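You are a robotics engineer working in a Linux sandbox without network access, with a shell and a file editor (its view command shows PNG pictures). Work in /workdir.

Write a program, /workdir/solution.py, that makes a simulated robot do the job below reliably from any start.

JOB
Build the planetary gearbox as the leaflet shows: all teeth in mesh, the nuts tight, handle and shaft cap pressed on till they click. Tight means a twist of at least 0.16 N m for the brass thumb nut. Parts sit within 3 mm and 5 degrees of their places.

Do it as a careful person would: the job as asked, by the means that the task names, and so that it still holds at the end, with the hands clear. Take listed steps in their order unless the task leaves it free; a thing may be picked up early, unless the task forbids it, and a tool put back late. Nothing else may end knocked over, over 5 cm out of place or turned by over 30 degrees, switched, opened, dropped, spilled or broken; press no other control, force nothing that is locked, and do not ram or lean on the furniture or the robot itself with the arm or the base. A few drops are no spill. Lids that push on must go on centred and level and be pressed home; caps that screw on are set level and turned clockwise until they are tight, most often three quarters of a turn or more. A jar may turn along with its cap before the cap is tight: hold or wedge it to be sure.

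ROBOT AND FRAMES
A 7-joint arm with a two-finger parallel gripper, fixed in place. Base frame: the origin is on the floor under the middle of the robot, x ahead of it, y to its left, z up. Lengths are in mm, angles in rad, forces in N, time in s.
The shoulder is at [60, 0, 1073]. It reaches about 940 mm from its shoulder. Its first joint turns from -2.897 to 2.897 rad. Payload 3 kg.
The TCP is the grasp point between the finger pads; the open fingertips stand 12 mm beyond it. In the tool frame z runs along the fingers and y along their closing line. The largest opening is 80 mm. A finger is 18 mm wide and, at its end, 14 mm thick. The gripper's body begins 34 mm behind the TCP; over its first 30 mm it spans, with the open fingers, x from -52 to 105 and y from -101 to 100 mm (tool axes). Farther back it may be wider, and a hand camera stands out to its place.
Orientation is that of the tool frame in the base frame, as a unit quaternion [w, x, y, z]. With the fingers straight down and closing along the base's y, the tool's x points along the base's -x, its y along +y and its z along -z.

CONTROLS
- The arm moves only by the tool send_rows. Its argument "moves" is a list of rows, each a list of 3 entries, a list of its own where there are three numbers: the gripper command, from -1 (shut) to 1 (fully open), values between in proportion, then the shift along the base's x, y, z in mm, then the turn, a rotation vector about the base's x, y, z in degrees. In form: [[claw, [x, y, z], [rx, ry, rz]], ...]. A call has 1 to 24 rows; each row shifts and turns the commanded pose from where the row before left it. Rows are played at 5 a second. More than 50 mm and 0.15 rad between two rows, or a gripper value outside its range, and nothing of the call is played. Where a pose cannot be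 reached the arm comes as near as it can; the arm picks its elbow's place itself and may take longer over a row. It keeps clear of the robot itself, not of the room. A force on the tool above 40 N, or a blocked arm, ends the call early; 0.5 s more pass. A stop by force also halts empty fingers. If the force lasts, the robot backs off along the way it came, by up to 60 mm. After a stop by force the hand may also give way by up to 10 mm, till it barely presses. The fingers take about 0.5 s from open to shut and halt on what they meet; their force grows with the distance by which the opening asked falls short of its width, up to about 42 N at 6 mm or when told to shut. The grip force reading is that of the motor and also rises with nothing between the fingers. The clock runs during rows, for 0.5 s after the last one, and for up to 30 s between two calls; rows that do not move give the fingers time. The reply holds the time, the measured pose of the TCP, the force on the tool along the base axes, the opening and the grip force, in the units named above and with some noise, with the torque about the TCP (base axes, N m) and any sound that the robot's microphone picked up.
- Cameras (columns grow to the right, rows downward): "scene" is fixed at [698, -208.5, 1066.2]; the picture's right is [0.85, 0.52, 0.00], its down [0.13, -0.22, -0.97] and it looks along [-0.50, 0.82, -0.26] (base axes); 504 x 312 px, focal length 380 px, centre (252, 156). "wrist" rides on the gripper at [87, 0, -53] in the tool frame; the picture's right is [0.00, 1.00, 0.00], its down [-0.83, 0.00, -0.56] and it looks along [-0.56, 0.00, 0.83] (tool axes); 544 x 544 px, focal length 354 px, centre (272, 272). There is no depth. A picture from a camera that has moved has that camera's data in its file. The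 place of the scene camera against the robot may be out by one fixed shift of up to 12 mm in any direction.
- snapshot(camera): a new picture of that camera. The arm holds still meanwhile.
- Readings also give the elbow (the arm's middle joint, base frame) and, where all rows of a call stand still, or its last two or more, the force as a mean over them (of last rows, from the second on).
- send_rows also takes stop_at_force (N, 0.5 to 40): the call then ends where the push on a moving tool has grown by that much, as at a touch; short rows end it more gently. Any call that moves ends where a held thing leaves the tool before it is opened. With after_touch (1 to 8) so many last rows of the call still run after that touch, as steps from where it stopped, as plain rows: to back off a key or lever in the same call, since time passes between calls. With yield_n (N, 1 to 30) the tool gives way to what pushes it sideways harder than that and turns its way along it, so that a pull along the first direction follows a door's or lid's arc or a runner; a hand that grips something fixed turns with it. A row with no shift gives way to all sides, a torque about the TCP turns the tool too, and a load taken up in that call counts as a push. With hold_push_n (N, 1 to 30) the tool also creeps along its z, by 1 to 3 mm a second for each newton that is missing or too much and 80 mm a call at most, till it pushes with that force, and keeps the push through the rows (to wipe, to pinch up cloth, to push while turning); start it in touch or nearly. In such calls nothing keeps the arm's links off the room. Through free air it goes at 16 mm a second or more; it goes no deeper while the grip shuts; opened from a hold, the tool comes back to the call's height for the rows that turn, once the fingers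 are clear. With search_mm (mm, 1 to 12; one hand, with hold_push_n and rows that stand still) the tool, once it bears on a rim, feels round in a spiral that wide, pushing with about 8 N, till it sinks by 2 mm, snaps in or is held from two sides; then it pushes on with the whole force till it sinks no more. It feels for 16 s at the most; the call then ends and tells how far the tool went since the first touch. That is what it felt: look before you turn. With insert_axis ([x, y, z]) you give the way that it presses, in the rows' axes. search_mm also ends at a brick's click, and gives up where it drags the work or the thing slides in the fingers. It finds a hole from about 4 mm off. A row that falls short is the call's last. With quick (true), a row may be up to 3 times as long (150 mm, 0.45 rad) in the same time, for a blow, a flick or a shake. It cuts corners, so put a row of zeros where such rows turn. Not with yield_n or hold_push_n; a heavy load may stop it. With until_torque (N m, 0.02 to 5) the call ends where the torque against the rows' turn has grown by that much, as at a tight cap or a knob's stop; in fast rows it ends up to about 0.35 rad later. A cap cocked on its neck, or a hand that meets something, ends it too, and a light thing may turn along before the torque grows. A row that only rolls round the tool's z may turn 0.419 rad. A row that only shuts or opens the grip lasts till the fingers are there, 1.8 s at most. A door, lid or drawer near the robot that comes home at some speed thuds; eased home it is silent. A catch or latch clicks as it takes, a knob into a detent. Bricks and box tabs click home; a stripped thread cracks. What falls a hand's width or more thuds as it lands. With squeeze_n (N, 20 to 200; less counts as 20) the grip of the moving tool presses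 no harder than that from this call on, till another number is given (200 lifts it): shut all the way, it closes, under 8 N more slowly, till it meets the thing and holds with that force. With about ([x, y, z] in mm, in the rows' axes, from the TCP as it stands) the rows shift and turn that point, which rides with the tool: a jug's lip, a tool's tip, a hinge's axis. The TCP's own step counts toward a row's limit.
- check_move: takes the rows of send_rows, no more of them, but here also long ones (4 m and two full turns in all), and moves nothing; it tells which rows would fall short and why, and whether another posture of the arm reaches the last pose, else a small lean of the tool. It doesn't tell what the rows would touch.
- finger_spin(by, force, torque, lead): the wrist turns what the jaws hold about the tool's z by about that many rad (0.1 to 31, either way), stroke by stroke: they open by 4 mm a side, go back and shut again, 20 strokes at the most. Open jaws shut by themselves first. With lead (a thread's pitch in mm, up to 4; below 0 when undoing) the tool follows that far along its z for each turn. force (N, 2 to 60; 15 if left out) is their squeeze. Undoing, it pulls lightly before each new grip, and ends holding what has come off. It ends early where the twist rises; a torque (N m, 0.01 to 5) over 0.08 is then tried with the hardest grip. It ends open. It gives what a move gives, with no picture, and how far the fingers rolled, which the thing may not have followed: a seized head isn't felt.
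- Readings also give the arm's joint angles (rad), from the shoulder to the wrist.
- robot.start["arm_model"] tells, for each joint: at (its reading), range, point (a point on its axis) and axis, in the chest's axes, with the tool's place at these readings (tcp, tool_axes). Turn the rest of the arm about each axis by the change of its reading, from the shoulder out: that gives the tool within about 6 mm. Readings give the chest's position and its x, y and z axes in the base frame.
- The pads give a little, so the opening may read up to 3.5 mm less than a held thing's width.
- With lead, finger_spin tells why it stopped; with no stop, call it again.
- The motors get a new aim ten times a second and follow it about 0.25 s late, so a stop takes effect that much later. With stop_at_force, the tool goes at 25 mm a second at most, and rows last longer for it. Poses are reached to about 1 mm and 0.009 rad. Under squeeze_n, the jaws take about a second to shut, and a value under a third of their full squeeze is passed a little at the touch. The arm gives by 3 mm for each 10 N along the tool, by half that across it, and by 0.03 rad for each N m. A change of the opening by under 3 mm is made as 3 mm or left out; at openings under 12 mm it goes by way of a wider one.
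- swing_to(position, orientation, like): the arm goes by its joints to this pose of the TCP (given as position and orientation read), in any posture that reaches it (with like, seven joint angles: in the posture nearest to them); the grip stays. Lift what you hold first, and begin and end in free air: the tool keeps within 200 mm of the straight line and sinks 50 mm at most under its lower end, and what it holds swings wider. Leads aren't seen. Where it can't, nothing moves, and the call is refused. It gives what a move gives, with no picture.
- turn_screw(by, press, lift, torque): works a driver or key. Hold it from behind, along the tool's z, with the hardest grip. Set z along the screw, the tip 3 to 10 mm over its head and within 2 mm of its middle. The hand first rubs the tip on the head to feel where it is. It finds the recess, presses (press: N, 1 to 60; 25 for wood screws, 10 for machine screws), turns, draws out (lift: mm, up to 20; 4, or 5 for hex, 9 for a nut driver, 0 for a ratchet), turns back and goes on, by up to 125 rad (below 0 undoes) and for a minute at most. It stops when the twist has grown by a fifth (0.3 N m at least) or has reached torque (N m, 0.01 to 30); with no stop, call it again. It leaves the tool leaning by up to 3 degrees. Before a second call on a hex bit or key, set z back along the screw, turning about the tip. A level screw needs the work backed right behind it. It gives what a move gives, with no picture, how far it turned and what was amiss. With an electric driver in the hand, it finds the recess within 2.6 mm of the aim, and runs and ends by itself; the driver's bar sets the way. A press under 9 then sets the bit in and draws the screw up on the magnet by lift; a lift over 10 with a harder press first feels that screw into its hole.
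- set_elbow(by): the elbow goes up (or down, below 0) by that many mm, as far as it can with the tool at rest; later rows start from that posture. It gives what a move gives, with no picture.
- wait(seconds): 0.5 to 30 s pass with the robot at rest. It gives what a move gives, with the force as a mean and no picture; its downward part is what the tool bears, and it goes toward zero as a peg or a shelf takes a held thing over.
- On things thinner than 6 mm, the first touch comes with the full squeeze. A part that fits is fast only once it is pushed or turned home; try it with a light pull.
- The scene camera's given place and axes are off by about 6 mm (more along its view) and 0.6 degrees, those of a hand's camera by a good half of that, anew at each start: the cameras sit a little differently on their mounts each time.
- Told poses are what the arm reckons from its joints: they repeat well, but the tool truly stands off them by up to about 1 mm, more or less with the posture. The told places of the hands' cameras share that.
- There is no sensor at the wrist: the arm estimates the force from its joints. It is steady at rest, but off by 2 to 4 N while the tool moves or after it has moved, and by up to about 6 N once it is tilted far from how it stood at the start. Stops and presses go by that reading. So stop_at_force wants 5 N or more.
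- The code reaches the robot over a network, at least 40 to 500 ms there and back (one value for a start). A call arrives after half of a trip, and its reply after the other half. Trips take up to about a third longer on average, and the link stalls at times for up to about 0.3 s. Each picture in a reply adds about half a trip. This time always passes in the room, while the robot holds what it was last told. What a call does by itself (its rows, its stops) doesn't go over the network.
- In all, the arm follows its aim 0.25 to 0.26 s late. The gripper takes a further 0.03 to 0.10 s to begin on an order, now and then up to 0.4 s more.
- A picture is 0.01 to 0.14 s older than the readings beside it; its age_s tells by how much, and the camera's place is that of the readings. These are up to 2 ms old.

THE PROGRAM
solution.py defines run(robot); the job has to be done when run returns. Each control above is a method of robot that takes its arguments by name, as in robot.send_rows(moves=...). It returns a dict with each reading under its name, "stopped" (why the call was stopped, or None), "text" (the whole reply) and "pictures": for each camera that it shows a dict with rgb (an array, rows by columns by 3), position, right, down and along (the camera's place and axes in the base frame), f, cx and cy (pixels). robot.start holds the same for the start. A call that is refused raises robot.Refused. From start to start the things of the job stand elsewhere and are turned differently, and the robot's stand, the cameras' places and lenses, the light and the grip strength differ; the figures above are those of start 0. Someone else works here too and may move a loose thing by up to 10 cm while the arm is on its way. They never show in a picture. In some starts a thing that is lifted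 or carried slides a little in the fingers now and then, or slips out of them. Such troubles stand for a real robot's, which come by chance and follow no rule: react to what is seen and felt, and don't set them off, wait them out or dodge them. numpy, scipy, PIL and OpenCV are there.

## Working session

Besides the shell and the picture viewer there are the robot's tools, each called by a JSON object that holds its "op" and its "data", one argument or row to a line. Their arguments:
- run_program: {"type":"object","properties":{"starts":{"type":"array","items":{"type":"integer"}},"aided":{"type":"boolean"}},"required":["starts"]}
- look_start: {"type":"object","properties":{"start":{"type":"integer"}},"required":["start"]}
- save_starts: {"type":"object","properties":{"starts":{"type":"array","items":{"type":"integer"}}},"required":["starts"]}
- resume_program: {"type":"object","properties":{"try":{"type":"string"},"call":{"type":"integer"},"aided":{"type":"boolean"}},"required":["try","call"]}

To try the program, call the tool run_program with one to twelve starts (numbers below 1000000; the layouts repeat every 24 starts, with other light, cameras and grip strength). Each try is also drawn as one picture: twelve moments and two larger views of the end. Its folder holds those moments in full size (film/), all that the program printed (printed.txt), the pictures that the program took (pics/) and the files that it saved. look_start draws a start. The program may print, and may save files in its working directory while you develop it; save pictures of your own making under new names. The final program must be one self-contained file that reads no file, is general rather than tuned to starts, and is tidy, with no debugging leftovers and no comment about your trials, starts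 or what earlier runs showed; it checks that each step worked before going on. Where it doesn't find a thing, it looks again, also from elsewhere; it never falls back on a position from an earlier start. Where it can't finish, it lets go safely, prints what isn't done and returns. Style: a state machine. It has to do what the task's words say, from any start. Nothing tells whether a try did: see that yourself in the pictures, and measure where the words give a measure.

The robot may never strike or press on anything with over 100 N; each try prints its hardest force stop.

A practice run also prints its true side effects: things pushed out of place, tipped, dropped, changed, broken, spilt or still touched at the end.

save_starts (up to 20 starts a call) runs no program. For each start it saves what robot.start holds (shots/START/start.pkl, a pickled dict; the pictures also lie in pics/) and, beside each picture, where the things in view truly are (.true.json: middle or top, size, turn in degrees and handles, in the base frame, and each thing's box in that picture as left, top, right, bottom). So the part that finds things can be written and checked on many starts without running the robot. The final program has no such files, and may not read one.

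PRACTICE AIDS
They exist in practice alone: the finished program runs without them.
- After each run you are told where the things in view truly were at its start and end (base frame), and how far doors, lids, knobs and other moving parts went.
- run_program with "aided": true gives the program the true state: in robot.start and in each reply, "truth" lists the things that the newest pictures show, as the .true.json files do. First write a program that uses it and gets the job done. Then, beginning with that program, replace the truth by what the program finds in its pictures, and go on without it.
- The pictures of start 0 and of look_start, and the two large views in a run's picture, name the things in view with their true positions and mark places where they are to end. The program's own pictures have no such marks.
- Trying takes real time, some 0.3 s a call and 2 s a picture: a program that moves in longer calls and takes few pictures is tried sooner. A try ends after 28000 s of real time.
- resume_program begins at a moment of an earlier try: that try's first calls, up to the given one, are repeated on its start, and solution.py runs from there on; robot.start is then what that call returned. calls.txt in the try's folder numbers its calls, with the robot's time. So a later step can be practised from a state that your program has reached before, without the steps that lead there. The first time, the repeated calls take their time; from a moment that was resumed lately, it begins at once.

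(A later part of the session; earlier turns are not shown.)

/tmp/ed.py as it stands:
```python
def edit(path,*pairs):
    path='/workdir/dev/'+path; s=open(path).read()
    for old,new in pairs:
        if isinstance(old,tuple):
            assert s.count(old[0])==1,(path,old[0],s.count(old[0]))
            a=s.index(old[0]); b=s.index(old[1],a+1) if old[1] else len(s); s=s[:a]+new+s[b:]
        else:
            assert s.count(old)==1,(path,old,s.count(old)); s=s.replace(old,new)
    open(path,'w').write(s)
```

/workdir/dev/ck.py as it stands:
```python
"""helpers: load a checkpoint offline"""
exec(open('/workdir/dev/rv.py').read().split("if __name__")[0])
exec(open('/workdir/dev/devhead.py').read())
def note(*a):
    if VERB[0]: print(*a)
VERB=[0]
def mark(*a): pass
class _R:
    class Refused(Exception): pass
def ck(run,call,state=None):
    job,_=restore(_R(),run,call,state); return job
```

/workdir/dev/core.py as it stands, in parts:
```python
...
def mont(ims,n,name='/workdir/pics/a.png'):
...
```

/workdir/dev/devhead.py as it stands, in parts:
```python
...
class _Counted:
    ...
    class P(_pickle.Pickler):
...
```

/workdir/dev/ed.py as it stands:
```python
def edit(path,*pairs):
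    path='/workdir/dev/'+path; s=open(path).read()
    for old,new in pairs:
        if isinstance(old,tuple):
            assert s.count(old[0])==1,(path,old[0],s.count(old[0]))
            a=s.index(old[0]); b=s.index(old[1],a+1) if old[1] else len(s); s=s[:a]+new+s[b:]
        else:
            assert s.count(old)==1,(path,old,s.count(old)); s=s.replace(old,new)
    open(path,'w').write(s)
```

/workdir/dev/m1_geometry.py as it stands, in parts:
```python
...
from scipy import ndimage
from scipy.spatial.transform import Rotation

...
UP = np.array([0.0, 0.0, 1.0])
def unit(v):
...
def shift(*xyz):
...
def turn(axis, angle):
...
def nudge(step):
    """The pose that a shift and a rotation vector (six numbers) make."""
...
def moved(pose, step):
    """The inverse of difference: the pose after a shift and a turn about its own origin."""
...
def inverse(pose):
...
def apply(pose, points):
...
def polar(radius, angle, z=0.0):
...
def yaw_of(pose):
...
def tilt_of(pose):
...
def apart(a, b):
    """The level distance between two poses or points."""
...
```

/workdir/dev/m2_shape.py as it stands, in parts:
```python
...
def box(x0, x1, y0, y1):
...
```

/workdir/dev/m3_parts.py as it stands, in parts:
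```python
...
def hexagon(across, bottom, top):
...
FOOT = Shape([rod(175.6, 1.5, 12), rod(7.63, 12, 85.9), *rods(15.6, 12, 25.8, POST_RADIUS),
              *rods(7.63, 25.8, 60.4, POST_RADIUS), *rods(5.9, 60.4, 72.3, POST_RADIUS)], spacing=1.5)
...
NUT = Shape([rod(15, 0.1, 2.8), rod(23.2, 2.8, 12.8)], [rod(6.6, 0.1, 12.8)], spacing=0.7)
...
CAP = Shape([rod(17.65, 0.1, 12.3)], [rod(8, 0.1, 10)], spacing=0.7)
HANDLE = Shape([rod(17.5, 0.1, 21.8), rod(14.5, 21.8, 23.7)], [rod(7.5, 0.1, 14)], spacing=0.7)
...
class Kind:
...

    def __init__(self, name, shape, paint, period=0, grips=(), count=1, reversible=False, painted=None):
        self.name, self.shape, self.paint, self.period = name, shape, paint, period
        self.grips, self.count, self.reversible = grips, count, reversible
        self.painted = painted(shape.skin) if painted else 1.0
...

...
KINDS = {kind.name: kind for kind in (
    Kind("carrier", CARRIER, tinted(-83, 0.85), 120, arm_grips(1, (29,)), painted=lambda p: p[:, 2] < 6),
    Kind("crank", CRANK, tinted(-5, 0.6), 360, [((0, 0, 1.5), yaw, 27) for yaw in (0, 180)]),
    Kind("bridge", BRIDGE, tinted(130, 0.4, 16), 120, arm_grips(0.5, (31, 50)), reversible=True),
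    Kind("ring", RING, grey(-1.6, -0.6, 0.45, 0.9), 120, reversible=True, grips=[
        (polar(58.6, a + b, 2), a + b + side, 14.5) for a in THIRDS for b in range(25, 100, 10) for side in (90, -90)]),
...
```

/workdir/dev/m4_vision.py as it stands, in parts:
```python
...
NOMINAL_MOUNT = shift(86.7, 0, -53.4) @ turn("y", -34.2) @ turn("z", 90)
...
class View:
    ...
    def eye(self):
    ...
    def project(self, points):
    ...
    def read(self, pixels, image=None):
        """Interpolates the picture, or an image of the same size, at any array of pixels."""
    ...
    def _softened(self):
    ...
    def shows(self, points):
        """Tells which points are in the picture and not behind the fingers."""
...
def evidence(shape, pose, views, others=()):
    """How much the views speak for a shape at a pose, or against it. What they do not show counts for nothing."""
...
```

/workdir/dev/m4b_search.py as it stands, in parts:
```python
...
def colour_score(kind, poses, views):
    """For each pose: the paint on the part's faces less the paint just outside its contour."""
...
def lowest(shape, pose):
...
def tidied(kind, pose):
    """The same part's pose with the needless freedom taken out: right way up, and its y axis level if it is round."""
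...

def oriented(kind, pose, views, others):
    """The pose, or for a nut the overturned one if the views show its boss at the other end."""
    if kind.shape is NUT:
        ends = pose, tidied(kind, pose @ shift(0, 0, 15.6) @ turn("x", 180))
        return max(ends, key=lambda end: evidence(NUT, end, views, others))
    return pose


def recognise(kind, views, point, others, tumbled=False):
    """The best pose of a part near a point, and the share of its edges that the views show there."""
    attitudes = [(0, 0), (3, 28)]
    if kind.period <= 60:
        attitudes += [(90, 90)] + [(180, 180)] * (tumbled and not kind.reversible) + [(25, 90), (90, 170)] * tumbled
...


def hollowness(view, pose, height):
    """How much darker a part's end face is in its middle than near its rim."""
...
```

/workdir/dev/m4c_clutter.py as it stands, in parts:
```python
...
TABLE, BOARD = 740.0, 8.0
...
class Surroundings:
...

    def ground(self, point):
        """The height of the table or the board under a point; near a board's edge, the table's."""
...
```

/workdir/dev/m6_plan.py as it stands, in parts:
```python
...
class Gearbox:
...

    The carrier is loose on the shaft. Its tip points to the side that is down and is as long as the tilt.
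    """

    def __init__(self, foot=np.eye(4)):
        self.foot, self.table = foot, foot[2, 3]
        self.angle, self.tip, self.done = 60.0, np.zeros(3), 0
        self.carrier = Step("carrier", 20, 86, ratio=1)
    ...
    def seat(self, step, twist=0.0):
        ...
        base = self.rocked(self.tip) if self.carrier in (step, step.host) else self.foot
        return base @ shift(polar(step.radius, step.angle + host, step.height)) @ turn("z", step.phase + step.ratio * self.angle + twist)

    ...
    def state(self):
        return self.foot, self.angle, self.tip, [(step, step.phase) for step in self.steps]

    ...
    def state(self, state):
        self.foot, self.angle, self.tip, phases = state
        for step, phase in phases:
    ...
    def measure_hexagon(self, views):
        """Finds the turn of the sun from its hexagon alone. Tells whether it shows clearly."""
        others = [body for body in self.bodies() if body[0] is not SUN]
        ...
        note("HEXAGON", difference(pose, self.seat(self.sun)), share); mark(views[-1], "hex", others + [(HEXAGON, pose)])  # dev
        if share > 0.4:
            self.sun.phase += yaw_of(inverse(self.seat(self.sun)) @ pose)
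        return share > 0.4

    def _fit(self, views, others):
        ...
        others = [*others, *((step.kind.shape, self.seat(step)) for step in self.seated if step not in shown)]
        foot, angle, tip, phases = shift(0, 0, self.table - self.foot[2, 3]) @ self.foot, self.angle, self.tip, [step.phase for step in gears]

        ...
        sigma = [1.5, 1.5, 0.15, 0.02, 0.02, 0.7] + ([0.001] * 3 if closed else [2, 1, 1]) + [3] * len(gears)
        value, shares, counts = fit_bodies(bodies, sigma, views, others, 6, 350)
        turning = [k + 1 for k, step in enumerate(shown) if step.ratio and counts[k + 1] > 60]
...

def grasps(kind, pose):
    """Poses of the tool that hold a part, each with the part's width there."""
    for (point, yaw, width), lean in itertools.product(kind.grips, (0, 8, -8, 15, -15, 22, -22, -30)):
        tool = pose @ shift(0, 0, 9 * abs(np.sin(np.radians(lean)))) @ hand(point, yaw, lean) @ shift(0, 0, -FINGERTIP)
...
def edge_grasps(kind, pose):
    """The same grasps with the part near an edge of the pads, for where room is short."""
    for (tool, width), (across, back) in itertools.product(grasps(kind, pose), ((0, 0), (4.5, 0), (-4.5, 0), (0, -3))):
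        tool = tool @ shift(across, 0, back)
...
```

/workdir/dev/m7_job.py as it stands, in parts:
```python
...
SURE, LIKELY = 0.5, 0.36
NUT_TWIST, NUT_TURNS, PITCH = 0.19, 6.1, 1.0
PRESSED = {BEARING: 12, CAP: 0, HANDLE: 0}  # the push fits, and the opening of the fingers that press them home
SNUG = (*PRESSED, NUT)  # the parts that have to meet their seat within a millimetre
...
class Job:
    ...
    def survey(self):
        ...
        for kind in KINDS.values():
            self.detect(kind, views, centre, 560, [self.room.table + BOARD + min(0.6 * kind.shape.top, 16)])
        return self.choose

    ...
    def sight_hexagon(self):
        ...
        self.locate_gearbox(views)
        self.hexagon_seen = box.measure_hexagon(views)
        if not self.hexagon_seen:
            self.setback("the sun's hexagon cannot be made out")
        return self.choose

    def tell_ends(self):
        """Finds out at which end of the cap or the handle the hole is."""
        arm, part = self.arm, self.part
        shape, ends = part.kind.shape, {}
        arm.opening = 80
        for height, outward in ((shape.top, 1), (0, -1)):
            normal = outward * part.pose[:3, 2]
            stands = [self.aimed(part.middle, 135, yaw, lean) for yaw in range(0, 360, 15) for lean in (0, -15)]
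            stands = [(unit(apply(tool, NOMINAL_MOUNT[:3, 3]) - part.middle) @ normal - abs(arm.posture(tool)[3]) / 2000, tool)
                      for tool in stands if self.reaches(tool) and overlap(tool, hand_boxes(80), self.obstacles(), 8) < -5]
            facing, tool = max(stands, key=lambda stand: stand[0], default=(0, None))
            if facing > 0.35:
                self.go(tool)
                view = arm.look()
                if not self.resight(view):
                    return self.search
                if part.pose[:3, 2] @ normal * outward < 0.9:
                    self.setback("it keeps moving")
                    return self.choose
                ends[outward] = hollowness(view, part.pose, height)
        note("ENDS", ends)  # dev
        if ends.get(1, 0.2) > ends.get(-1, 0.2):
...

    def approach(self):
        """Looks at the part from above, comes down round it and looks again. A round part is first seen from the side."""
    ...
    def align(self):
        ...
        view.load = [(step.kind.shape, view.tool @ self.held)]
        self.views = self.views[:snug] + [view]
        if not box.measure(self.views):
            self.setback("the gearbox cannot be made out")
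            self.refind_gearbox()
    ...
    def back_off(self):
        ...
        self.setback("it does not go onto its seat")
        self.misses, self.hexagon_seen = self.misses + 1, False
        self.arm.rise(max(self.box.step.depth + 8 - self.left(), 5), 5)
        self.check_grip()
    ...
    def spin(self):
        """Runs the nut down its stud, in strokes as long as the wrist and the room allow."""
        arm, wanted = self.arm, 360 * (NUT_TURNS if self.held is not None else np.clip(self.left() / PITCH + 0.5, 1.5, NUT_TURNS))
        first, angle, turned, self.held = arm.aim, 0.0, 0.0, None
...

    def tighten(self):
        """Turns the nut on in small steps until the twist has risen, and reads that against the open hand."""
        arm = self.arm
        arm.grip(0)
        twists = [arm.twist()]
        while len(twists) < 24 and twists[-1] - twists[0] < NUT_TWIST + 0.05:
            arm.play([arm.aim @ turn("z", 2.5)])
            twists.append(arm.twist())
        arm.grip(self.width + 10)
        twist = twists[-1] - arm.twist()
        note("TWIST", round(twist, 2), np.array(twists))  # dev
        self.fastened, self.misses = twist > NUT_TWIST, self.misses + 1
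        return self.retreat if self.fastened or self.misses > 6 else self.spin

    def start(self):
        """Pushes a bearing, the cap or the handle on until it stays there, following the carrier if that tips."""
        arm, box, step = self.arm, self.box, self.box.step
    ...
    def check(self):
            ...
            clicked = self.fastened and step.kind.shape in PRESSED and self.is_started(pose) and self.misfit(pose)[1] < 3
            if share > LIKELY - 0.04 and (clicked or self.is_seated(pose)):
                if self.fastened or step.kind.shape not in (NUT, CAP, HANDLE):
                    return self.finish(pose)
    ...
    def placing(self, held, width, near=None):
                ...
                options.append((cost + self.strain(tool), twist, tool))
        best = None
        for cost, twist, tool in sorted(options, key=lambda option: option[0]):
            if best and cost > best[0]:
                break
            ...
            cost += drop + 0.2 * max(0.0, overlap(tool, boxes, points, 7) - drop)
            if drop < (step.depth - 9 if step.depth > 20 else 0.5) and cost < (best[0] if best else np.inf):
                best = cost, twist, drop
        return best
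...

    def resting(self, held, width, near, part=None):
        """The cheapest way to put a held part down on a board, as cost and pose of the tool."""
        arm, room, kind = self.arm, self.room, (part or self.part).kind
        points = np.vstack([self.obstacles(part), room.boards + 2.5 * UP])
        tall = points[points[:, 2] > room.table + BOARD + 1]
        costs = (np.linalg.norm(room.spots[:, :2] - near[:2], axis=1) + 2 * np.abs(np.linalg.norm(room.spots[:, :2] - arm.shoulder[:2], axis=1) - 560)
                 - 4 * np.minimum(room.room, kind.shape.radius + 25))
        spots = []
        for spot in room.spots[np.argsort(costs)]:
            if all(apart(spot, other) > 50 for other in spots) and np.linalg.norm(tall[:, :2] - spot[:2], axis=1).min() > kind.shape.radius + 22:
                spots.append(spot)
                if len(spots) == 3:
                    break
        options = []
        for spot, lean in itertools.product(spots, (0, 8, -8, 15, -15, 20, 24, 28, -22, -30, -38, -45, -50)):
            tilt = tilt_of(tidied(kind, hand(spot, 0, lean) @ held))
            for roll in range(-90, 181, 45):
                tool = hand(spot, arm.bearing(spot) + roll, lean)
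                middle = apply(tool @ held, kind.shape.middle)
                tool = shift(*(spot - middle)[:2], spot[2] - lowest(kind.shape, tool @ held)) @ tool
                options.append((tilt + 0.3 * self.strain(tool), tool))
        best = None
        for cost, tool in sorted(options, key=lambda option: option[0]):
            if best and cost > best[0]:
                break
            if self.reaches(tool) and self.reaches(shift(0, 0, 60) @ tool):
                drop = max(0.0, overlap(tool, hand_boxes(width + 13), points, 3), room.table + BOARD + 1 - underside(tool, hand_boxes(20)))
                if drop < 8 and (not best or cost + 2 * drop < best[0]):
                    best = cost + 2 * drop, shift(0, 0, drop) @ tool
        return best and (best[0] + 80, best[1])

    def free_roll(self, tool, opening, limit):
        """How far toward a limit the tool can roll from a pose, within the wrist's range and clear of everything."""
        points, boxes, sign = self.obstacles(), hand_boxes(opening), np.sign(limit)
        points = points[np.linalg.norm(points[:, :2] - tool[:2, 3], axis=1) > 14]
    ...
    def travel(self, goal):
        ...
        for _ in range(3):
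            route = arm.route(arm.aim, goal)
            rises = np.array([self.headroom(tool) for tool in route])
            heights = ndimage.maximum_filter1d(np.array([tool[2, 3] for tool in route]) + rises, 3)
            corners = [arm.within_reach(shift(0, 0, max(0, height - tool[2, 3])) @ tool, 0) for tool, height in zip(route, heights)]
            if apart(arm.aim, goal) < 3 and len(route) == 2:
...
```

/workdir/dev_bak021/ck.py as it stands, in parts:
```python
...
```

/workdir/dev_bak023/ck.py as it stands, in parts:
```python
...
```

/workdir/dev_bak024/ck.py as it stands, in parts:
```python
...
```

```bash
cd /workdir; python dev/dt.py 024_start26 024_start27 024_start29 | cut -c1-200
```

```text
== 024_start26

  34 take |planet @ 74 tilt['0', '0', '0', '0', '0', '0', '0'] sear take => ok planet setbacks 1
  64 take |bridge @ 197 tilt['14'] sear take => ok bridge setbacks 1 => STUCK bridge :: there is no place to put the bridge down
  93 take |cap @ 165 tilt[] sear take set_ sear take set_ take => ok cap setbacks 4
 169 take |nut @ 86 tilt['0'] sear take => ok nut setbacks 1
 201 take |planet @ 54 tilt['0', '0', '0', '0', '0', '0', '0'] sear take => ok planet setbacks 1
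 231 take |cap @ 89 tilt[] sear take set_ sear take sear => STUCK cap :: cap: the fingers meet something on their way to it
 378 take set_ take |handle @ 195 tilt[] sear take => ok handle setbacks 2
 431 take |sleeve @ 74 tilt['90', '0', '90'] sear take => ok sleeve setbacks 2
 465 take |nut @ 74 tilt['0'] sear sear take => ok nut setbacks 2
 505 take |bearing @ 175 tilt['0', '0', '0'] sear take => ok bearing setbacks 1
 538 take |bearing @ 105 tilt['0', '0', '180'] sear take => ok bearing setbacks 1
 570 take |sleeve @ 197 tilt['90', '90', '90'] sear take set_ take => ok sleeve setbacks 2
 617 take |nut @ 149 tilt['41'] sear take => ok nut setbacks 1
 679 take |planet @ 126 tilt['0', '0', '0', '0', '0', '0'] sear take => ok planet setbacks 1
 709 take |nut @ 124 tilt[] sear sear sear take set_ sear take set_ sear take => ok nut setbacks 11
 834 take |carrier @ 136 tilt['12'] sear take => ok carrier setbacks 1
 864 take |ring @ 70 tilt['30', '0', '0', '180'] sear => STUCK ring :: no ring was found
 936 take |crank @ 100 tilt['0'] sear make sear make sear make => STUCK crank :: the hand cannot get at the crank
 967 sear take |sun @ 83 tilt['90'] sear => STUCK sun :: no sun was found
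1047 take |collar @ 79 tilt['90'] sear => STUCK collar :: no collar was found
1121
== 024_start27

  34 take |collar @ 153 tilt['0'] sear take => ok collar setbacks 1
  66 take |sleeve @ 181 tilt['90', '0', '0'] sear take => ok sleeve setbacks 1
  98 take |bearing @ 190 tilt['0', '0', '0'] sear take => ok bearing setbacks 1
 131 take |planet @ 227 tilt['0', '0', '0', '0', '0', '0', '0'] sear take => ok planet setbacks 1
 161 take |nut @ 166 tilt['0'] sear take => ok nut setbacks 1
 193 take |nut @ 131 tilt['0'] sear take => ok nut setbacks 1
 225 take |planet @ 78 tilt['0', '0', '19', '0', '0', '0', '0'] sear take => ok planet setbacks 1
 261 take |ring @ 201 tilt['0', '0', '0'] sear take => ok ring setbacks 1 => STUCK ring :: there is no place to put the ring down
 291 take |planet @ 126 tilt['0', '0', '19', '0', '0', '0', '0'] sear take => ok planet setbacks 1
 321 take |cap @ 179 tilt[] sear take => ok cap setbacks 1
 358 take |sun @ 69 tilt['109'] sear => STUCK sun :: no sun was found
 430 take |carrier @ 134 tilt['13'] sear => STUCK carrier :: no carrier was found
 503 take |bridge @ 94 tilt['0'] sear take => ok bridge setbacks 1
 533 sear take |handle @ 127 tilt[] sear take => ok handle setbacks 2
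 577 take |cap @ 117 tilt[] sear take set_ sear take set_ take => ok cap setbacks 4
 645 take |nut @ 84 tilt['87'] sear sear take => ok nut setbacks 2
 691 take |nut @ 142 tilt['0'] sear sear sear sear sear => STUCK nut :: no nut was found
 846 take |sleeve @ 152 tilt['89', '52', '0'] sear make sear take => ok sleeve setbacks 2
 884 take |bearing @ 98 tilt['0', '0', '180'] sear take => ok bearing setbacks 1
 916 take |crank @ 232 tilt['90'] sear => STUCK crank :: no crank was found
 988
== 024_start29

  34 take |crank @ 214 tilt['12'] sear make sear make sear make => STUCK crank :: the hand cannot get at the crank
  65 take |nut @ 163 tilt[] sear take => ok nut setbacks 1
 150 take |sun @ 108 tilt['0'] sear take => ok sun setbacks 1
 180 take |bearing @ 90 tilt['0', '0', '0'] sear take => ok bearing setbacks 1
 212 take |ring @ 84 tilt['2', '0', '0', '0'] sear take => ok ring setbacks 1 => STUCK ring :: there is no place to put the ring down
 247 take |sleeve @ 202 tilt['0', '180', '0'] sear take => ok sleeve setbacks 1
 279 take |planet @ 204 tilt['0', '0', '0', '0', '0', '0', '0'] sear take => ok planet setbacks 1
 309 take |planet @ 173 tilt['0', '0', '0', '0', '0', '0', '0'] sear take => ok planet setbacks 1
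 339 take |cap @ 128 tilt[] sear take => ok cap setbacks 1
 375 take |nut @ 164 tilt['39'] sear sear take set_ take => ok nut setbacks 7
 456 take |bearing @ 84 tilt['151', '0', '0'] sear take => ok bearing setbacks 1
 489 take |nut @ 151 tilt['40'] sear take set_ take => ok nut setbacks 2
 534 sear take |sleeve @ 61 tilt['0', '180', '0'] sear sear take => ok sleeve setbacks 3
 582 take |cap @ 110 tilt[] sear take => ok cap setbacks 1
 616 sear take set_ take |handle @ 123 tilt[] sear make sear sear sear make sear make => STUCK handle :: the hand cannot get at the handle
 737 take |collar @ 145 tilt['0'] sear take => ok collar setbacks 12
 835 take |carrier @ 125 tilt['2'] sear take => ok carrier setbacks 1
 865 take |bridge @ 177 tilt['0'] sear take => ok bridge setbacks 1 => STUCK bridge :: there is no place to put the bridge down
 895 take |planet @ 82 tilt['0', '150', '2', '0', '0', '0', '0'] sear take => ok planet setbacks 1
 925 take |nut @ 97 tilt[] sear sear => STUCK nut :: no nut was found
1017
```

```bash
cd /workdir; OMP_NUM_THREADS=1 python dev/b1.py
```

```text
021_start3 20 20 19 lost [] new []
021_start5 20 20 14 lost [] new []
022_start2 20 20 14 lost [] new []
022_start6 20 20 14 lost [] new []
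023_start7 20 20 16 lost [] new []
024_start0 20 20 17 lost [('planet', array([-84., 781., 759.]), 0)] new [('planet', array([-84., 782., 757.]), 12)]
024_start1 20 20 14 lost [('handle', array([508., 373., 753.]), 0)] new [('handle', array([507., 369., 758.]), 90)]
024_start4 20 20 33 lost [] new []
024_start7 20 20 17 lost [('planet', array([ -6., 771., 759.]), 0)] new [('planet', array([ -7., 771., 758.]), 15)]
024_start26 20 20 14 lost [] new []
024_start27 20 20 16 lost [] new []
024_start29 20 20 17 lost [] new []
```

```bash
cd /workdir; cat > /tmp/e1.py <<'EOF'
exec(open('/workdir/dev/ed.py').read())
edit('m7_job.py',
('NUT_TWIST, NUT_TURNS, PITCH = 0.19, 6.1, 1.0\n','NUT_TURNS, PITCH = 6.1, 1.0\nNUT_TWIST = 0.26  # the 0.16 N m asked for, and as much again as the reading scatters\n'),
(('    def tighten(self):','    def start(self):'),'''    def tighten(self):
        """Turns the nut on in small steps until the twist has risen enough, and a little farther."""
        arm = self.arm
        twists = [arm.twist()]
        arm.grip(0)
        while len(twists) < 20 and not self.fastened:
            arm.play([arm.aim @ turn("z", 2.5)])
            twists.append(arm.twist())
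            self.fastened = twists[-1] - min(twists) > NUT_TWIST
        arm.play([arm.aim @ turn("z", angle) for angle in (2.5, 5)])
        arm.grip(self.width + 10)
        note("TWIST", self.fastened, np.array(twists))  # dev
        self.misses += 1
        return self.retreat if self.fastened or self.misses > 5 else self.spin

'''),
('np.clip(self.left() / PITCH + 0.5, 1.5, NUT_TURNS))','np.clip(self.left() / PITCH + 0.5, 1, NUT_TURNS))'),
(('    def tell_ends(self):','    def approach(self):'),'''    def tell_ends(self):
        """Looks at both ends of the cap or the handle to find out where the hole is."""
        arm, part, views = self.arm, self.part, []
        arm.opening, axis = 80, part.pose[:3, 2]
        for normal in (axis, -axis):
            stands = [self.aimed(part.middle, 135, yaw, lean) for yaw in range(0, 360, 15) for lean in (0, -15)]
            stands = [(unit(apply(tool, NOMINAL_MOUNT[:3, 3]) - part.middle) @ normal - abs(arm.posture(tool)[3]) / 2000, tool)
                      for tool in stands if self.reaches(tool) and overlap(tool, hand_boxes(80), self.obstacles(), 8) < -5]
            facing, tool = max(stands, key=lambda stand: stand[0], default=(0, None))
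            if facing > 0.35:
                self.go(tool)
                views.append(arm.look())
                if not self.resight(views[-1]):
                    return self.search
                if abs(part.pose[:3, 2] @ axis) < 0.9:
                    self.setback("it keeps moving")
                    return self.choose
        part.pose, part.ends_known = oriented(part.kind, part.pose, views, []), True
        return self.choose

'''),
('''        self.views = self.views[:snug] + [view]
        if not box.measure(self.views):
''','''        self.views = self.views[:1] + [view]
        if not box.measure(self.views) and len(self.views) == 1:
'''),
('''        self.misses, self.hexagon_seen = self.misses + 1, False
''','''        self.misses, self.hexagon_seen, self.views = self.misses + 1, False, []
'''),
('''            if drop < (step.depth - 9 if step.depth > 20 else 0.5) and cost < (best[0] if best else np.inf):
''','''            if drop < most and cost < (best[0] if best else np.inf):
'''),
('''        best = None
        for cost, twist, tool in sorted(options, key=lambda option: option[0]):
''','''        best, most = None, (0.5 if near is None else 1.5) if step.kind.shape in SNUG else step.depth - 9
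        for cost, twist, tool in sorted(options, key=lambda option: option[0]):
'''),
('''        self.hexagon_seen = box.measure_hexagon(views)
        if not self.hexagon_seen:
            self.setback("the sun's hexagon cannot be made out")
        return self.choose
''','''        box.measure_hexagon(views)
        self.hexagon_seen = True
        return self.choose
'''),
('''            if share > LIKELY - 0.04 and (clicked or self.is_seated(pose)):
''','''            seen = share > LIKELY - 0.04 or share > 0.25 and colour_score(step.kind, pose[None], views)[0] > 0.3
            if seen and (clicked or self.is_seated(pose)):
'''),
('''            route = arm.route(arm.aim, goal)
''','''            route = arm.route(arm.aim, goal)
            if self.held is not None:
                route = [shift(0, 0, min(arm.aim[2, 3], goal[2, 3]) - tool[2, 3]) @ tool for tool in route]
'''),
(('    def resting(self','    def free_roll('),'''    def resting(self, held, width, near, part=None):
        """The cheapest way to put a held part down on a board, as cost and pose of the tool."""
        arm, room, kind = self.arm, self.room, (part or self.part).kind
        points = np.vstack([self.obstacles(part), room.boards + 2.5 * UP])
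        tall = cKDTree(points[points[:, 2] > room.table + BOARD + 1][:, :2])
        ranges = np.linalg.norm(room.spots[:, :2] - arm.shoulder[:2], axis=1)
        costs = (np.linalg.norm(room.spots[:, :2] - near[:2], axis=1) + 2 * np.abs(ranges - 560)
                 - 4 * np.minimum(room.room, kind.shape.radius + 25))
        free = tall.query(room.spots[:, :2])[0] > min(kind.shape.radius + 22, 60)
        spots = []
        for spot in room.spots[free][np.argsort(costs[free])]:
            if len(spots) < 3 and all(apart(spot, other) > 50 for other in spots):
                spots.append(spot)
        options = []
        for spot, lean in itertools.product(spots, (0, 8, -8, 15, -15, 20, 24, 28, -22, -30, -38, -45, -50)):
            tilt = tilt_of(tidied(kind, hand(spot, 0, lean) @ held))
            for roll in range(-90, 181, 45):
                tool = hand(spot, arm.bearing(spot) + roll, lean)
                middle = apply(tool @ held, kind.shape.middle)
                tool = shift(*(spot - middle)[:2], spot[2] - lowest(kind.shape, tool @ held)) @ tool
                options.append((tilt + 0.3 * self.strain(tool), tool))
        best = None
        for cost, tool in sorted(options, key=lambda option: option[0]):
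            if best and cost > best[0]:
                break
            if (self.reaches(tool) and self.reaches(shift(0, 0, 60) @ tool)
                    and tall.query(apply(tool @ held, kind.shape.cloud[::5])[:, :2])[0].min() > 5):
                drop = max(0.0, overlap(tool, hand_boxes(width + 13), points, 3),
                           room.table + BOARD + 1 - underside(tool, hand_boxes(20)))
                if drop < 8 and (not best or cost + 2 * drop < best[0]):
                    best = cost + 2 * drop, shift(0, 0, drop) @ tool
        return best and (best[0] + 80, best[1])

'''),
('''            self.detect(kind, views, centre, 560, [self.room.table + BOARD + min(0.6 * kind.shape.top, 16)])
''','''            for part in self.detect(kind, views, centre, 560, [self.room.table + BOARD + min(0.6 * kind.shape.top, 16)]):
                self.room.add_spot(part.middle, kind.shape.radius)
'''),
)
edit('m1_geometry.py',('from scipy.spatial.transform','from scipy.spatial import cKDTree\nfrom scipy.spatial.transform'))
edit('m4c_clutter.py',('    def ground(self','''    def add_spot(self, point, room):
        """Notes the place of a part, where there will be room once it is taken."""
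        self.spots, self.room = np.vstack([self.spots, np.r_[point[:2], self.table + BOARD]]), np.r_[self.room, room + 15]

    def ground(self'''))
edit('m4b_search.py',
(('def oriented(','def recognise('),'''def oriented(kind, pose, views, others):
    """The pose, or the overturned one if the views show a nut's boss, or the cap's or handle's hole, at the other end."""
    shape = kind.shape
    other = tidied(kind, pose @ shift(0, 0, 15.6 if shape is NUT else shape.top) @ turn("x", 180))
    if shape is NUT:
        return max(pose, other, key=lambda end: evidence(NUT, end, views, others))
    if shape in (CAP, HANDLE):
        return other if sum(hollowness(view, other) - hollowness(view, pose) for view in views) > 0.12 else pose
    return pose


'''),
(('def hollowness(',None),'''def hollowness(view, pose):
    """How much a view speaks for a hole in a part's underside, darker than the rim, or against it."""
    if -pose[:3, 2] @ unit(view.eye[:3, 3] - pose[:3, 3]) < 0.33 or not view.shows(pose[:3, 3]):
        return 0.0

    def brightness(radii, height):
        points = apply(pose, [polar(r, a, height) for r in radii for a in range(0, 360, 30)])
        return np.median(view.read(view.project(points)).mean(1)) + 5
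    darker = max(np.log(brightness((5.2, 6), height) / brightness((0.8, 1.8), height)) for height in (-3, -1.5, 0, 1.5, 3))
    return float(np.clip(darker, 0, 0.6) - 0.25)
'''))
edit('m3_parts.py',
('grips=(), count=1, reversible=False, painted=None):','grips=(), count=1, reversible=False, painted=None, spare=()):'),
('self.grips, self.count, self.reversible = grips, count, reversible','self.grips, self.spare, self.count, self.reversible = grips, spare, count, reversible'),
('[((0, 0, 1.5), yaw, 27) for yaw in (0, 180)]),','''[((0, 0, 1.5), yaw, 27) for yaw in (0, 180)], spare=[
        *(((25, 0, 1.5), yaw, 16) for yaw in (0, 180)), *(((-34.7, 0, 4), yaw, 28) for yaw in (0, 180))]),'''))
edit('m6_plan.py',
('def grasps(kind, pose):','def grasps(kind, pose, spare=()):'),
('itertools.product(kind.grips, (0, 8,','itertools.product([*kind.grips, *spare], (0, 8,'),
('''    """The same grasps with the part near an edge of the pads, for where room is short."""
    for (tool, width), (across, back) in itertools.product(grasps(kind, pose), ''','''    """More grasps, also with the part near an edge of the pads, for where room is short."""
    for (tool, width), (across, back) in itertools.product(grasps(kind, pose, kind.spare), '''),
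('''        """Finds the turn of the sun from its hexagon alone. Tells whether it shows clearly."""''','''        """Finds the turn of the sun from its hexagon alone."""'''),
('''        if share > 0.4:
            self.sun.phase += yaw_of(inverse(self.seat(self.sun)) @ pose)
        return share > 0.4
''','''        if share > 0.27:
            self.sun.phase += yaw_of(inverse(self.seat(self.sun)) @ pose)
'''),
('''    The carrier is loose on the shaft. Its tip points to the side that is down and is as long as the tilt.
''','''    The carrier is loose on the shaft. Its tip points to the side that is down and is as long as the tilt.
    The crank is loose on the hexagon. Its wobble is the shift and the tilt by which it stands off its seat.
'''),
('self.angle, self.tip, self.done = 60.0, np.zeros(3), 0','self.angle, self.tip, self.wobble, self.done = 60.0, np.zeros(3), np.zeros(5), 0'),
('''        return base @ shift(polar(step.radius''','''        if self.crank in (step, step.host):
            base = base @ shift(0, 0, 69) @ nudge(np.r_[self.wobble, 0]) @ shift(0, 0, -69)
        return base @ shift(polar(step.radius'''),
('return self.foot, self.angle, self.tip, [(step','return self.foot, self.angle, self.tip, self.wobble, [(step'),
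('self.foot, self.angle, self.tip, phases = state','self.foot, self.angle, self.tip, self.wobble, phases = state'),
(('        foot, angle, tip, phases = shift(0','        value, shares, counts = fit_bodies'),'''        foot, angle, tip, wobble = shift(0, 0, self.table - self.foot[2, 3]) @ self.foot, self.angle, self.tip, 0.7 * self.wobble
        phases, cranked = [step.phase for step in gears], self.crank in shown

        def bodies(value):
            self.foot, self.angle, self.tip = moved(foot, value[:6]), angle + value[6], tip + np.r_[value[7:9], 0]
            self.wobble = wobble + value[-5:] * cranked
            for step, phase, change in zip(gears, phases, value[9:]):
                step.phase = phase + change
            return [(FOOT, self.foot)] + [(step.kind.shape, self.seat(step)) for step in shown]
        sigma = ([1.5, 1.5, 0.15, 0.02, 0.02, 0.7] + ([0.001] * 3 if closed else [2, 1, 1]) + [3] * len(gears)
                 + [0.4, 0.4, 0.7, 1.5, 1.5] * cranked)
'''),
)
EOF
python /tmp/e1.py && cat >> dev/ck.py <<'EOF'
_ck0=ck
def ck(run,call,state=None):
    job=_ck0(run,call,state)
    if job.box is not None and not hasattr(job.box,'wobble'): job.box.wobble=np.zeros(5)
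    return job
EOF
cat > /tmp/t1.py <<'EOF'
exec(open('/workdir/dev/ck.py').read())
# ends votes on all hover marks
for run in sorted(os.listdir('/workdir/runs')):
    if run[:3] not in('021','022','023','024'): continue
    out=[]
    for f in sorted(glob.glob(f'/workdir/runs/{run}/m*_hover.pkl')):
        n,mount,b=pickle.load(open(f,'rb'))
        if b[-1][0] not in('CAP','HANDLE'): continue
        v=load(run,n); v.camera.mount=mount; k=KINDS[b[-1][0].lower()]; P=b[-1][1]
        o=tidied(k,P@shift(0,0,k.shape.top)@turn('x',180))
        out.append(f"{n}{k.name[0]}{tilt_of(P):.0f}:{hollowness(v,P):.2f}/{hollowness(v,o):.2f}")
    if out: print(run,' '.join(out))
EOF
python /tmp/t1.py
```

```text
022_start2 105c0:0.00/-0.23 106c0:0.00/-0.23 115h90:0.00/0.35 116h92:0.35/0.00 117h90:0.00/0.00 119h0:0.00/-0.09
022_start6 122c0:0.00/-0.25 123c0:0.00/-0.23 134h0:0.00/-0.25 135h0:0.00/-0.18
024_start0 121c0:0.00/-0.25 122c0:0.00/-0.21 131h88:0.00/0.35 132h91:0.35/0.00 133h90:0.00/0.00 135h0:0.00/-0.08
024_start26 31c0:0.00/-0.20 32c0:0.00/-0.21 37c96:0.00/0.35 38c97:-0.15/0.00 39c84:0.00/-0.15 44c84:0.00/-0.17 45c85:0.35/0.00 46c83:0.00/0.00 48c0:0.00/-0.25 64c0:0.00/-0.25 66c0:0.00/-0.22 68c0:0.00/-0.24 73c0:0.00/0.35 74c179:0.27/0.00 79c0:0.00/0.35 80c177:0.35/0.00 82c177:0.35/0.00 84c179:0.35/0.00 89c0:0.00/0.35 90c177:0.35/0.00 92c179:0.35/0.00 94c179:0.35/0.00 96c178:0.35/0.00 97c179:0.35/0.00 99c179:0.35/0.00 101c178:0.35/0.00 103h91:0.00/0.35 104h91:0.35/0.00 105h89:0.00/0.00 107h0:0.00/-0.15 112h0:0.00/-0.11 113h0:0.00/0.02
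024_start27 83c0:0.00/-0.17 84c0:0.00/-0.24 89c0:0.00/-0.19 90c0:0.00/-0.23 161h0:0.00/-0.25 165h0:0.00/-0.23 166h0:0.00/-0.17 171h0:0.00/-0.23 172h0:0.00/-0.14 174c0:0.00/-0.21 179c0:0.00/0.35 180c177:0.35/0.00 185c93:-0.07/0.00 186c84:0.00/0.00 188c0:0.00/-0.20
024_start29 106c0:0.00/-0.25 107c0:0.00/-0.24 112c0:0.00/-0.22 113c0:0.00/-0.20 165c0:0.00/-0.23 170c0:0.00/-0.24 171c0:0.00/-0.23 173h89:0.00/-0.23 177h86:0.00/0.35 178h92:0.35/0.00 179h90:0.00/0.00 181h0:0.00/-0.08 189h0:0.00/0.35 196h130:-0.08/0.00 200h0:0.00/-0.15
024_start7 122c0:0.00/-0.24 123c0:0.00/-0.23 132h93:0.00/0.35 133h92:-0.09/0.00 134h91:0.00/0.00 136h0:0.00/0.35 147h0:0.00/0.35 158h0:0.00/0.35
```

```bash
cd /workdir; cat > /tmp/t2.py <<'EOF'
exec(open('/workdir/dev/ck.py').read())
mont([panel(r,n,260,50,False) for r,n in [('022_start2',115),('022_start2',116),('024_start0',131),('024_start0',132),('024_start7',132),('024_start7',133),('024_start26',103),('024_start26',104),('024_start29',177),('024_start29',178),('024_start26',113),('024_start29',173)]],4)
EOF
python /tmp/t2.py; python dev/lg.py 024_start0 731 735 | head -20
```

```text
===== choose handle 1263.6 call 731
REAL 1798686286.60 116.93
PLAN handle 13 ((112.5), array([437.1 , 32.24, 764.37, -98.89, -22.72, 3.55]))
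===== tell_ends handle 1263.6 call 731
VIEW 131
RESIGHT [-4.21 -0.59 0.53 2.47 0.45 0.44] 0.74 [0.49]
VIEW 132
RESIGHT [ 0.8 -1.75 0.71 -2.78 -0.85 -0.12] 0.74 [0.63]
ENDS {1: 0.01, -1: 0.56}
```

View /workdir/pics/a.png

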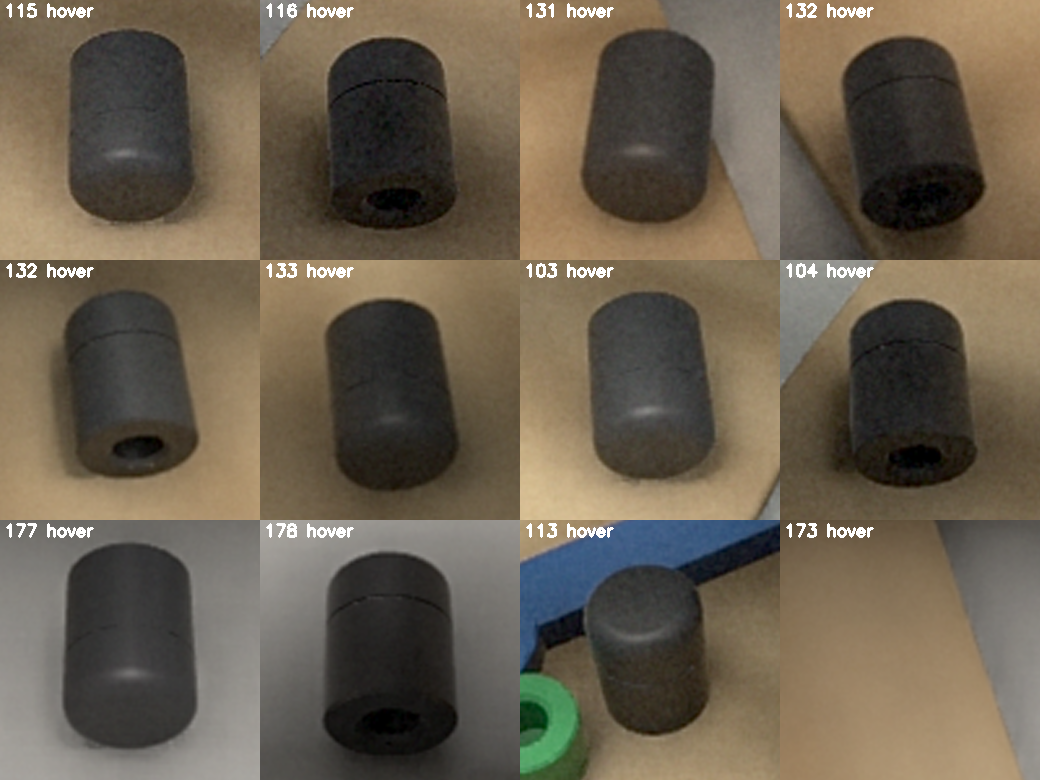

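```bash
cd /workdir; cat > /tmp/t1.py <<'EOF'
exec(open('/workdir/dev/ck.py').read())
def H(view,pose,q,hs=np.arange(-3,3.1,1.0)):
    if -pose[:3, 2] @ unit(view.eye[:3, 3] - pose[:3, 3]) < 0.33 or not view.shows(pose[:3, 3]): return None
    def b(radii,height,q):
        pts=apply(pose,[[polar(r,a,height) for r in radii] for a in range(0,360,30)])
        return np.percentile(view.read(view.project(pts),view._softened()).mean((1,2)),q)+5
    return max(np.log(b((5.2,6,6.8),h,q)/b((0.5,1.2,2),h,50)) for h in hs)
for run in sorted(os.listdir('/workdir/runs')):
    if run[:3] not in('021','022','023','024'): continue
    out=[]
    for f in sorted(glob.glob(f'/workdir/runs/{run}/m*_hover.pkl')):
        n,mount,b=pickle.load(open(f,'rb'))
        if b[-1][0] not in('CAP','HANDLE'): continue
        v=load(run,n); v.camera.mount=mount; k=KINDS[b[-1][0].lower()]; P=b[-1][1]
        o=tidied(k,P@shift(0,0,k.shape.top)@turn('x',180))
        for Q in (P,o):
            r=[H(v,Q,q) for q in (10,25)]
            if r[0] is not None: out.append(f"{n}{k.name[0]}{tilt_of(P):.0f}:{100*r[0]:.0f},{100*r[1]:.0f}")
    if out: print(run,' '.join(out))
EOF
python /tmp/t1.py
```

```text
022_start2 105c0:-8,-4 106c0:-3,-1 115h90:5,7 116h92:72,80 119h0:6,13
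022_start6 122c0:-33,-26 123c0:-2,-1 134h0:-36,-33 135h0:1,5
024_start0 121c0:-13,-9 122c0:-6,-2 131h88:5,7 132h91:36,48 135h0:6,13
024_start26 31c0:0,1 32c0:-10,-1 37c96:126,131 38c97:5,8 39c84:-2,6 44c84:0,6 45c85:84,90 48c0:-8,-5 64c0:-4,-1 66c0:-7,-4 68c0:-3,-1 73c0:134,140 74c179:62,64 79c0:136,144 80c177:224,225 82c177:147,150 84c179:175,177 89c0:128,129 90c177:134,136 92c179:199,202 94c179:211,217 96c178:170,174 97c179:151,154 99c179:179,183 101c178:132,134 103h91:6,10 104h91:76,88 107h0:-6,7 112h0:1,6 113h0:-5,12
024_start27 83c0:-7,-4 84c0:-5,-3 89c0:-15,-11 90c0:-2,1 161h0:-13,-8 165h0:-17,-7 166h0:0,8 171h0:-2,3 172h0:2,10 174c0:-12,-4 179c0:118,124 180c177:134,137 185c93:8,14 188c0:-6,2
024_start29 106c0:-12,-7 107c0:-13,-7 112c0:-10,-6 113c0:-3,0 165c0:-10,-6 170c0:-2,1 171c0:-14,-9 173h89:-3,-1 177h86:3,5 178h92:53,60 181h0:-3,7 189h0:100,148 196h130:-40,-21 200h0:-54,-10
024_start7 122c0:-12,-11 123c0:-1,3 132h93:97,102 133h92:6,13 136h0:129,136 147h0:110,116 158h0:121,124
```

```bash
cd /workdir; cat > /tmp/e2.py <<'EOF'
exec(open('/workdir/dev/ed.py').read())
edit('m4b_search.py',
(('    def brightness(radii',None),'''    def brightness(radii, height, percentile):
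        points = apply(pose, [[polar(r, a, height) for r in radii] for a in range(0, 360, 30)])
        return np.percentile(view.read(view.project(points)).mean((1, 2)), percentile) + 5
    darker = max(brightness((5.2, 6, 6.8), height, 10) / brightness((0.5, 1.2, 2), height, 50) for height in range(-3, 4))
    return float(np.clip(np.log(darker), 0, 0.5) - 0.2)
'''),('for view in views) > 0.12 else','for view in views) > 0.06 else'),
('darker than the rim, or against it.','darker than all of its rim, or against it.'))
EOF
python /tmp/e2.py; cat > /tmp/t1.py <<'EOF'
exec(open('/workdir/dev/ck.py').read())
A=[]
for run in sorted(os.listdir('/workdir/runs')):
    if run[:3] not in('021','022','023','024'): continue
    for f in sorted(glob.glob(f'/workdir/runs/{run}/m*_hover.pkl')):
        n,mount,b=pickle.load(open(f,'rb'))
        if b[-1][0] not in('CAP','HANDLE'): continue
        v=load(run,n); v.camera.mount=mount; k=KINDS[b[-1][0].lower()]; P=b[-1][1]
        o=tidied(k,P@shift(0,0,k.shape.top)@turn('x',180))
        A+=[hollowness(v,P),hollowness(v,o)]
print(np.sort([a for a in A if a]).round(2))
EOF
python /tmp/t1.py; python dev/lg.py 024_start26 262 330 | cut -c1-170 | grep -v "^VIEW\|seen" | head -70
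```

```text
[-0.2  -0.2  -0.2  -0.2  -0.2  -0.2  -0.2  -0.2  -0.2  -0.2  -0.2  -0.2  -0.2  -0.2  -0.2  -0.2  -0.2  -0.2  -0.2  -0.2  -0.2  -0.2  -0.2  -0.2  -0.2  -0.2  -0.2  -0.2  -0.2  -0.2  -0.2  -0.2  -0.2
 -0.2  -0.2  -0.2  -0.2  -0.2  -0.2  -0.2  -0.2  -0.19 -0.19 -0.17 -0.16 -0.15 -0.15 -0.14 -0.14 -0.13 -0.12 -0.11  0.13  0.3   0.3   0.3   0.3   0.3   0.3   0.3   0.3   0.3   0.3   0.3   0.3   0.3
  0.3   0.3   0.3   0.3   0.3   0.3   0.3   0.3   0.3   0.3   0.3   0.3   0.3 ]
===== choose cap 540.0 call 265
PLAN cap 13 ((16.4), array([670.58, 13.5 , 758.37, -66.71, 27.56, 11.79]))
===== tell_ends cap 540.0 call 265
RESIGHT [ 0.11 -0.53 -0.88 -0. 0.1 0. ] 0.50 [0.62]
ENDS {1: 1.20}
===== choose cap 547.8 call 267
PLAN cap 13 ((214.8), array([668.92, 13.73, 756.18, -73.73, 36.48, 10.65]))
===== approach cap 547.8 call 267
RESIGHT [-0.06 0.28 0.11 -0.5 0.68 0.21] 0.72 [0.69]
DOWN [-0. 0.27 0.54 -0.44 0.65 -0.62] 0.70 [708.49 161.03 752.53]
===== take cap 565.4 call 274
===== carry cap 568.4 call 276
===== set_down cap 568.4 call 276
SETBACK it cannot be held in a way that fits
===== search cap 579.6 call 280
SETBACK it cannot be found
DETECT cap [(array([669.54, 27.87, 748.9 ]), 0)]
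===== choose cap 589.8 call 286
PLAN cap 13 ((0.1), array([610.27, 2.63, 763.9 , -2.33, -0.11, -0.02]))
===== tell_ends cap 589.8 call 286
RESIGHT [ 0.01 -0.25 -0.4 0.19 -0.03 0. ] 0.64 [0.62]
ENDS {1: 1.44}
===== choose cap 593.9 call 288
PLAN cap 13 ((205.0), array([608.71, 2.61, 764.65, -2.61, -1.05, -22.98]))
===== approach cap 593.9 call 288
RESIGHT [-0.48 -0.39 0.81 -2.78 0.63 0.97] 0.62 [0.45]
DOWN [-0.14 0.5 -0.04 -0.84 0.25 1.32] 0.59 [669.4 28.11 760.87]
{'stop_at_force': 8} t622.9 p[667.2, 29.0, 768.7] F[0.4, -1.5, -1.3] gap31.2 q7 -0.48 stopped in row 3: the force on the tool changed by as much as was asked; the command
SETBACK the fingers meet something on their way to it
===== choose cap 624.2 call 296
PLAN cap 13 ((205.8), array([609.3 , 2.58, 763.87, 37.42, 9.11, -11.91]))
===== approach cap 624.2 call 296
RESIGHT [ 0.65 -0.04 -1.18 -0.98 -2.35 0.78] 0.77 [0.5]
DOWN [ 0.04 0.39 0.03 -0.6 -1.14 0.66] 0.60 [669.43 28.5 760.9 ]
{'stop_at_force': 8} t647.4 p[669.9, 27.4, 769.5] F[-2.6, -1.6, 0.0] gap31.2 q7 -1.18 stopped in row 3: the force on the tool changed by as much as was asked; the command
SETBACK the fingers meet something on their way to it
===== choose cap 648.7 call 304
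PLAN cap 13 ((213.6), array([ 609.67, 2.39, 764.51, -102.39, 47.86, -10.51]))
===== approach cap 648.7 call 304
RESIGHT [ 0.97 -0.19 -0.89 2.26 0.68 -0.35] 0.75 [0.41]
DOWN [-0.28 0.12 -0. -0.57 -2.25 -0.58] 0.67 [669.15 28.62 760.9 ]
{'stop_at_force': 8} t672.5 p[668.6, 24.1, 765.9] F[0.6, -2.5, 1.1] gap31.2 q7 0.63 stopped in row 3: the force on the tool changed by as much as was asked; the commanded
===== take cap 672.5 call 311
===== search cap 681.5 call 314
SETBACK it cannot be found
DETECT cap [(array([666.61, 32.11, 748.85]), 0)]
===== choose cap 692.0 call 320
PLAN cap 13 ((0.3), array([607.54, 3.04, 763.85, -10.89, -0.06, -0.11]))
===== tell_ends cap 692.0 call 320
RESIGHT [ 0.61 -0.22 -2. 0.02 0.21 -0. ] 0.65 [0.6]
ENDS {1: 1.40}
===== choose cap 695.8 call 322
PLAN cap 13 ((204.9), array([606.61, 3.02, 763. , -3.02, -1.21, -22.97]))
===== approach cap 695.8 call 322
RESIGHT [-0.29 -0.01 0.47 -2.71 -0.62 -1.11] 0.77 [0.54]
DOWN [-0.64 0.83 1.56 -1.34 -0.29 -1.79] 0.62 [666.61 32.73 760.82]
{'stop_at_force': 8} t721.2 p[665.9, 31.8, 770.5] F[-1.7, -2.2, -0.4] gap31.2 q7 0.21 stopped in row 3: the force on the tool changed by as much as was asked; the command
SETBACK the fingers meet something on their way to it
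```

```bash
cd /workdir; python dev/lg.py 024_start26 288 312 -v | cut -c1-330 | grep -v "seen" | head -60; python dev/rv.py 024_start26 78 80 81 82 83 85 -w -n
```

```text
===== choose cap 593.9 call 288
PLAN cap 13 ((205.0), array([608.71, 2.61, 764.65, -2.61, -1.05, -22.98]))
===== approach cap 593.9 call 288
{} t612.7 p[666.9, 28.8, 813.4] F[-1.5, -3.4, -0.5] gap52.1 q7 -1.36 
VIEW 80
RESIGHT [-0.48 -0.39 0.81 -2.78 0.63 0.97] 0.62 [0.45]
{} t617.0 p[666.5, 28.4, 812.5] F[-0.1, -3.4, 0.2] gap31.2 q7 -0.46 
{} t618.1 p[668.0, 27.3, 798.4] F[0.3, -1.8, -0.4] gap31.2 q7 -0.44 
{'stop_at_force': 8} t620.4 p[666.6, 27.0, 770.0] F[1.2, -1.5, 0.5] gap31.2 q7 -0.45 
VIEW 81
DOWN [-0.14 0.5 -0.04 -0.84 0.25 1.32] 0.59 [669.4 28.11 760.87]
{'stop_at_force': 8} t622.9 p[667.2, 29.0, 768.7] F[0.4, -1.5, -1.3] gap31.2 q7 -0.48 stopped in row 3: the force on the tool changed by as much as was asked; the commanded pose now lies on the row's line, as far along as the tool
SETBACK the fingers meet something on their way to it
{} t624.2 p[667.2, 27.6, 808.4] F[0.2, -1.9, -2.5] gap31.2 q7 -0.44 
===== choose cap 624.2 call 296
PLAN cap 13 ((205.8), array([609.3 , 2.58, 763.87, 37.42, 9.11, -11.91]))
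===== approach cap 624.2 call 296
{} t637.3 p[668.8, 26.3, 811.8] F[-0.2, -2.2, 0.9] gap52.1 q7 0.12 
VIEW 82
RESIGHT [ 0.65 -0.04 -1.18 -0.98 -2.35 0.78] 0.77 [0.5]
{} t641.5 p[668.5, 26.5, 810.9] F[-0.6, -1.8, -0.3] gap31.2 q7 -1.11 
{} t642.7 p[668.9, 27.0, 795.2] F[-1.0, -1.8, -0.1] gap31.2 q7 -1.16 
{'stop_at_force': 8} t645.0 p[669.7, 27.0, 769.1] F[-2.1, -1.5, 3.2] gap31.2 q7 -1.19 
VIEW 83
DOWN [ 0.04 0.39 0.03 -0.6 -1.14 0.66] 0.60 [669.43 28.5 760.9 ]
{'stop_at_force': 8} t647.4 p[669.9, 27.4, 769.5] F[-2.6, -1.6, 0.0] gap31.2 q7 -1.18 stopped in row 3: the force on the tool changed by as much as was asked; the commanded pose now lies on the row's line, as far along as the tool
SETBACK the fingers meet something on their way to it
{} t648.7 p[669.5, 27.2, 808.5] F[0.1, -2.6, -2.7] gap31.2 q7 -1.13 
===== choose cap 648.7 call 304
PLAN cap 13 ((213.6), array([ 609.67, 2.39, 764.51, -102.39, 47.86, -10.51]))
===== approach cap 648.7 call 304
{} t662.1 p[668.3, 25.3, 812.4] F[0.7, -2.2, 0.0] gap52.1 q7 -0.64 
VIEW 84
RESIGHT [ 0.97 -0.19 -0.89 2.26 0.68 -0.35] 0.75 [0.41]
{} t666.6 p[668.1, 25.3, 812.2] F[-1.0, -2.2, -0.9] gap31.2 q7 0.73 
{} t667.8 p[670.5, 25.1, 795.9] F[-0.2, -1.6, -0.2] gap31.2 q7 0.72 
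{'stop_at_force': 8} t670.1 p[670.4, 25.1, 770.8] F[-2.0, -1.2, 5.4] gap31.2 q7 0.68 
VIEW 85
DOWN [-0.28 0.12 -0. -0.57 -2.25 -0.58] 0.67 [669.15 28.62 760.9 ]
{'stop_at_force': 8} t672.5 p[668.6, 24.1, 765.9] F[0.6, -2.5, 1.1] gap31.2 q7 0.63 stopped in row 3: the force on the tool changed by as much as was asked; the commanded pose now lies on the row's line, as far along as the tool g
===== take cap 672.5 call 311
{} t678.5 p[669.3, 24.7, 766.9] F[1.7, -3.3, 3.2] gap23.2 q7 0.64 
{} t680.1 p[669.1, 24.4, 766.2] F[0.5, -2.7, 1.5] gap31.2 q7 0.65 
{} t681.5 p[668.8, 25.1, 804.9] F[0.3, -1.9, -1.8] gap31.2 q7 0.69 
```

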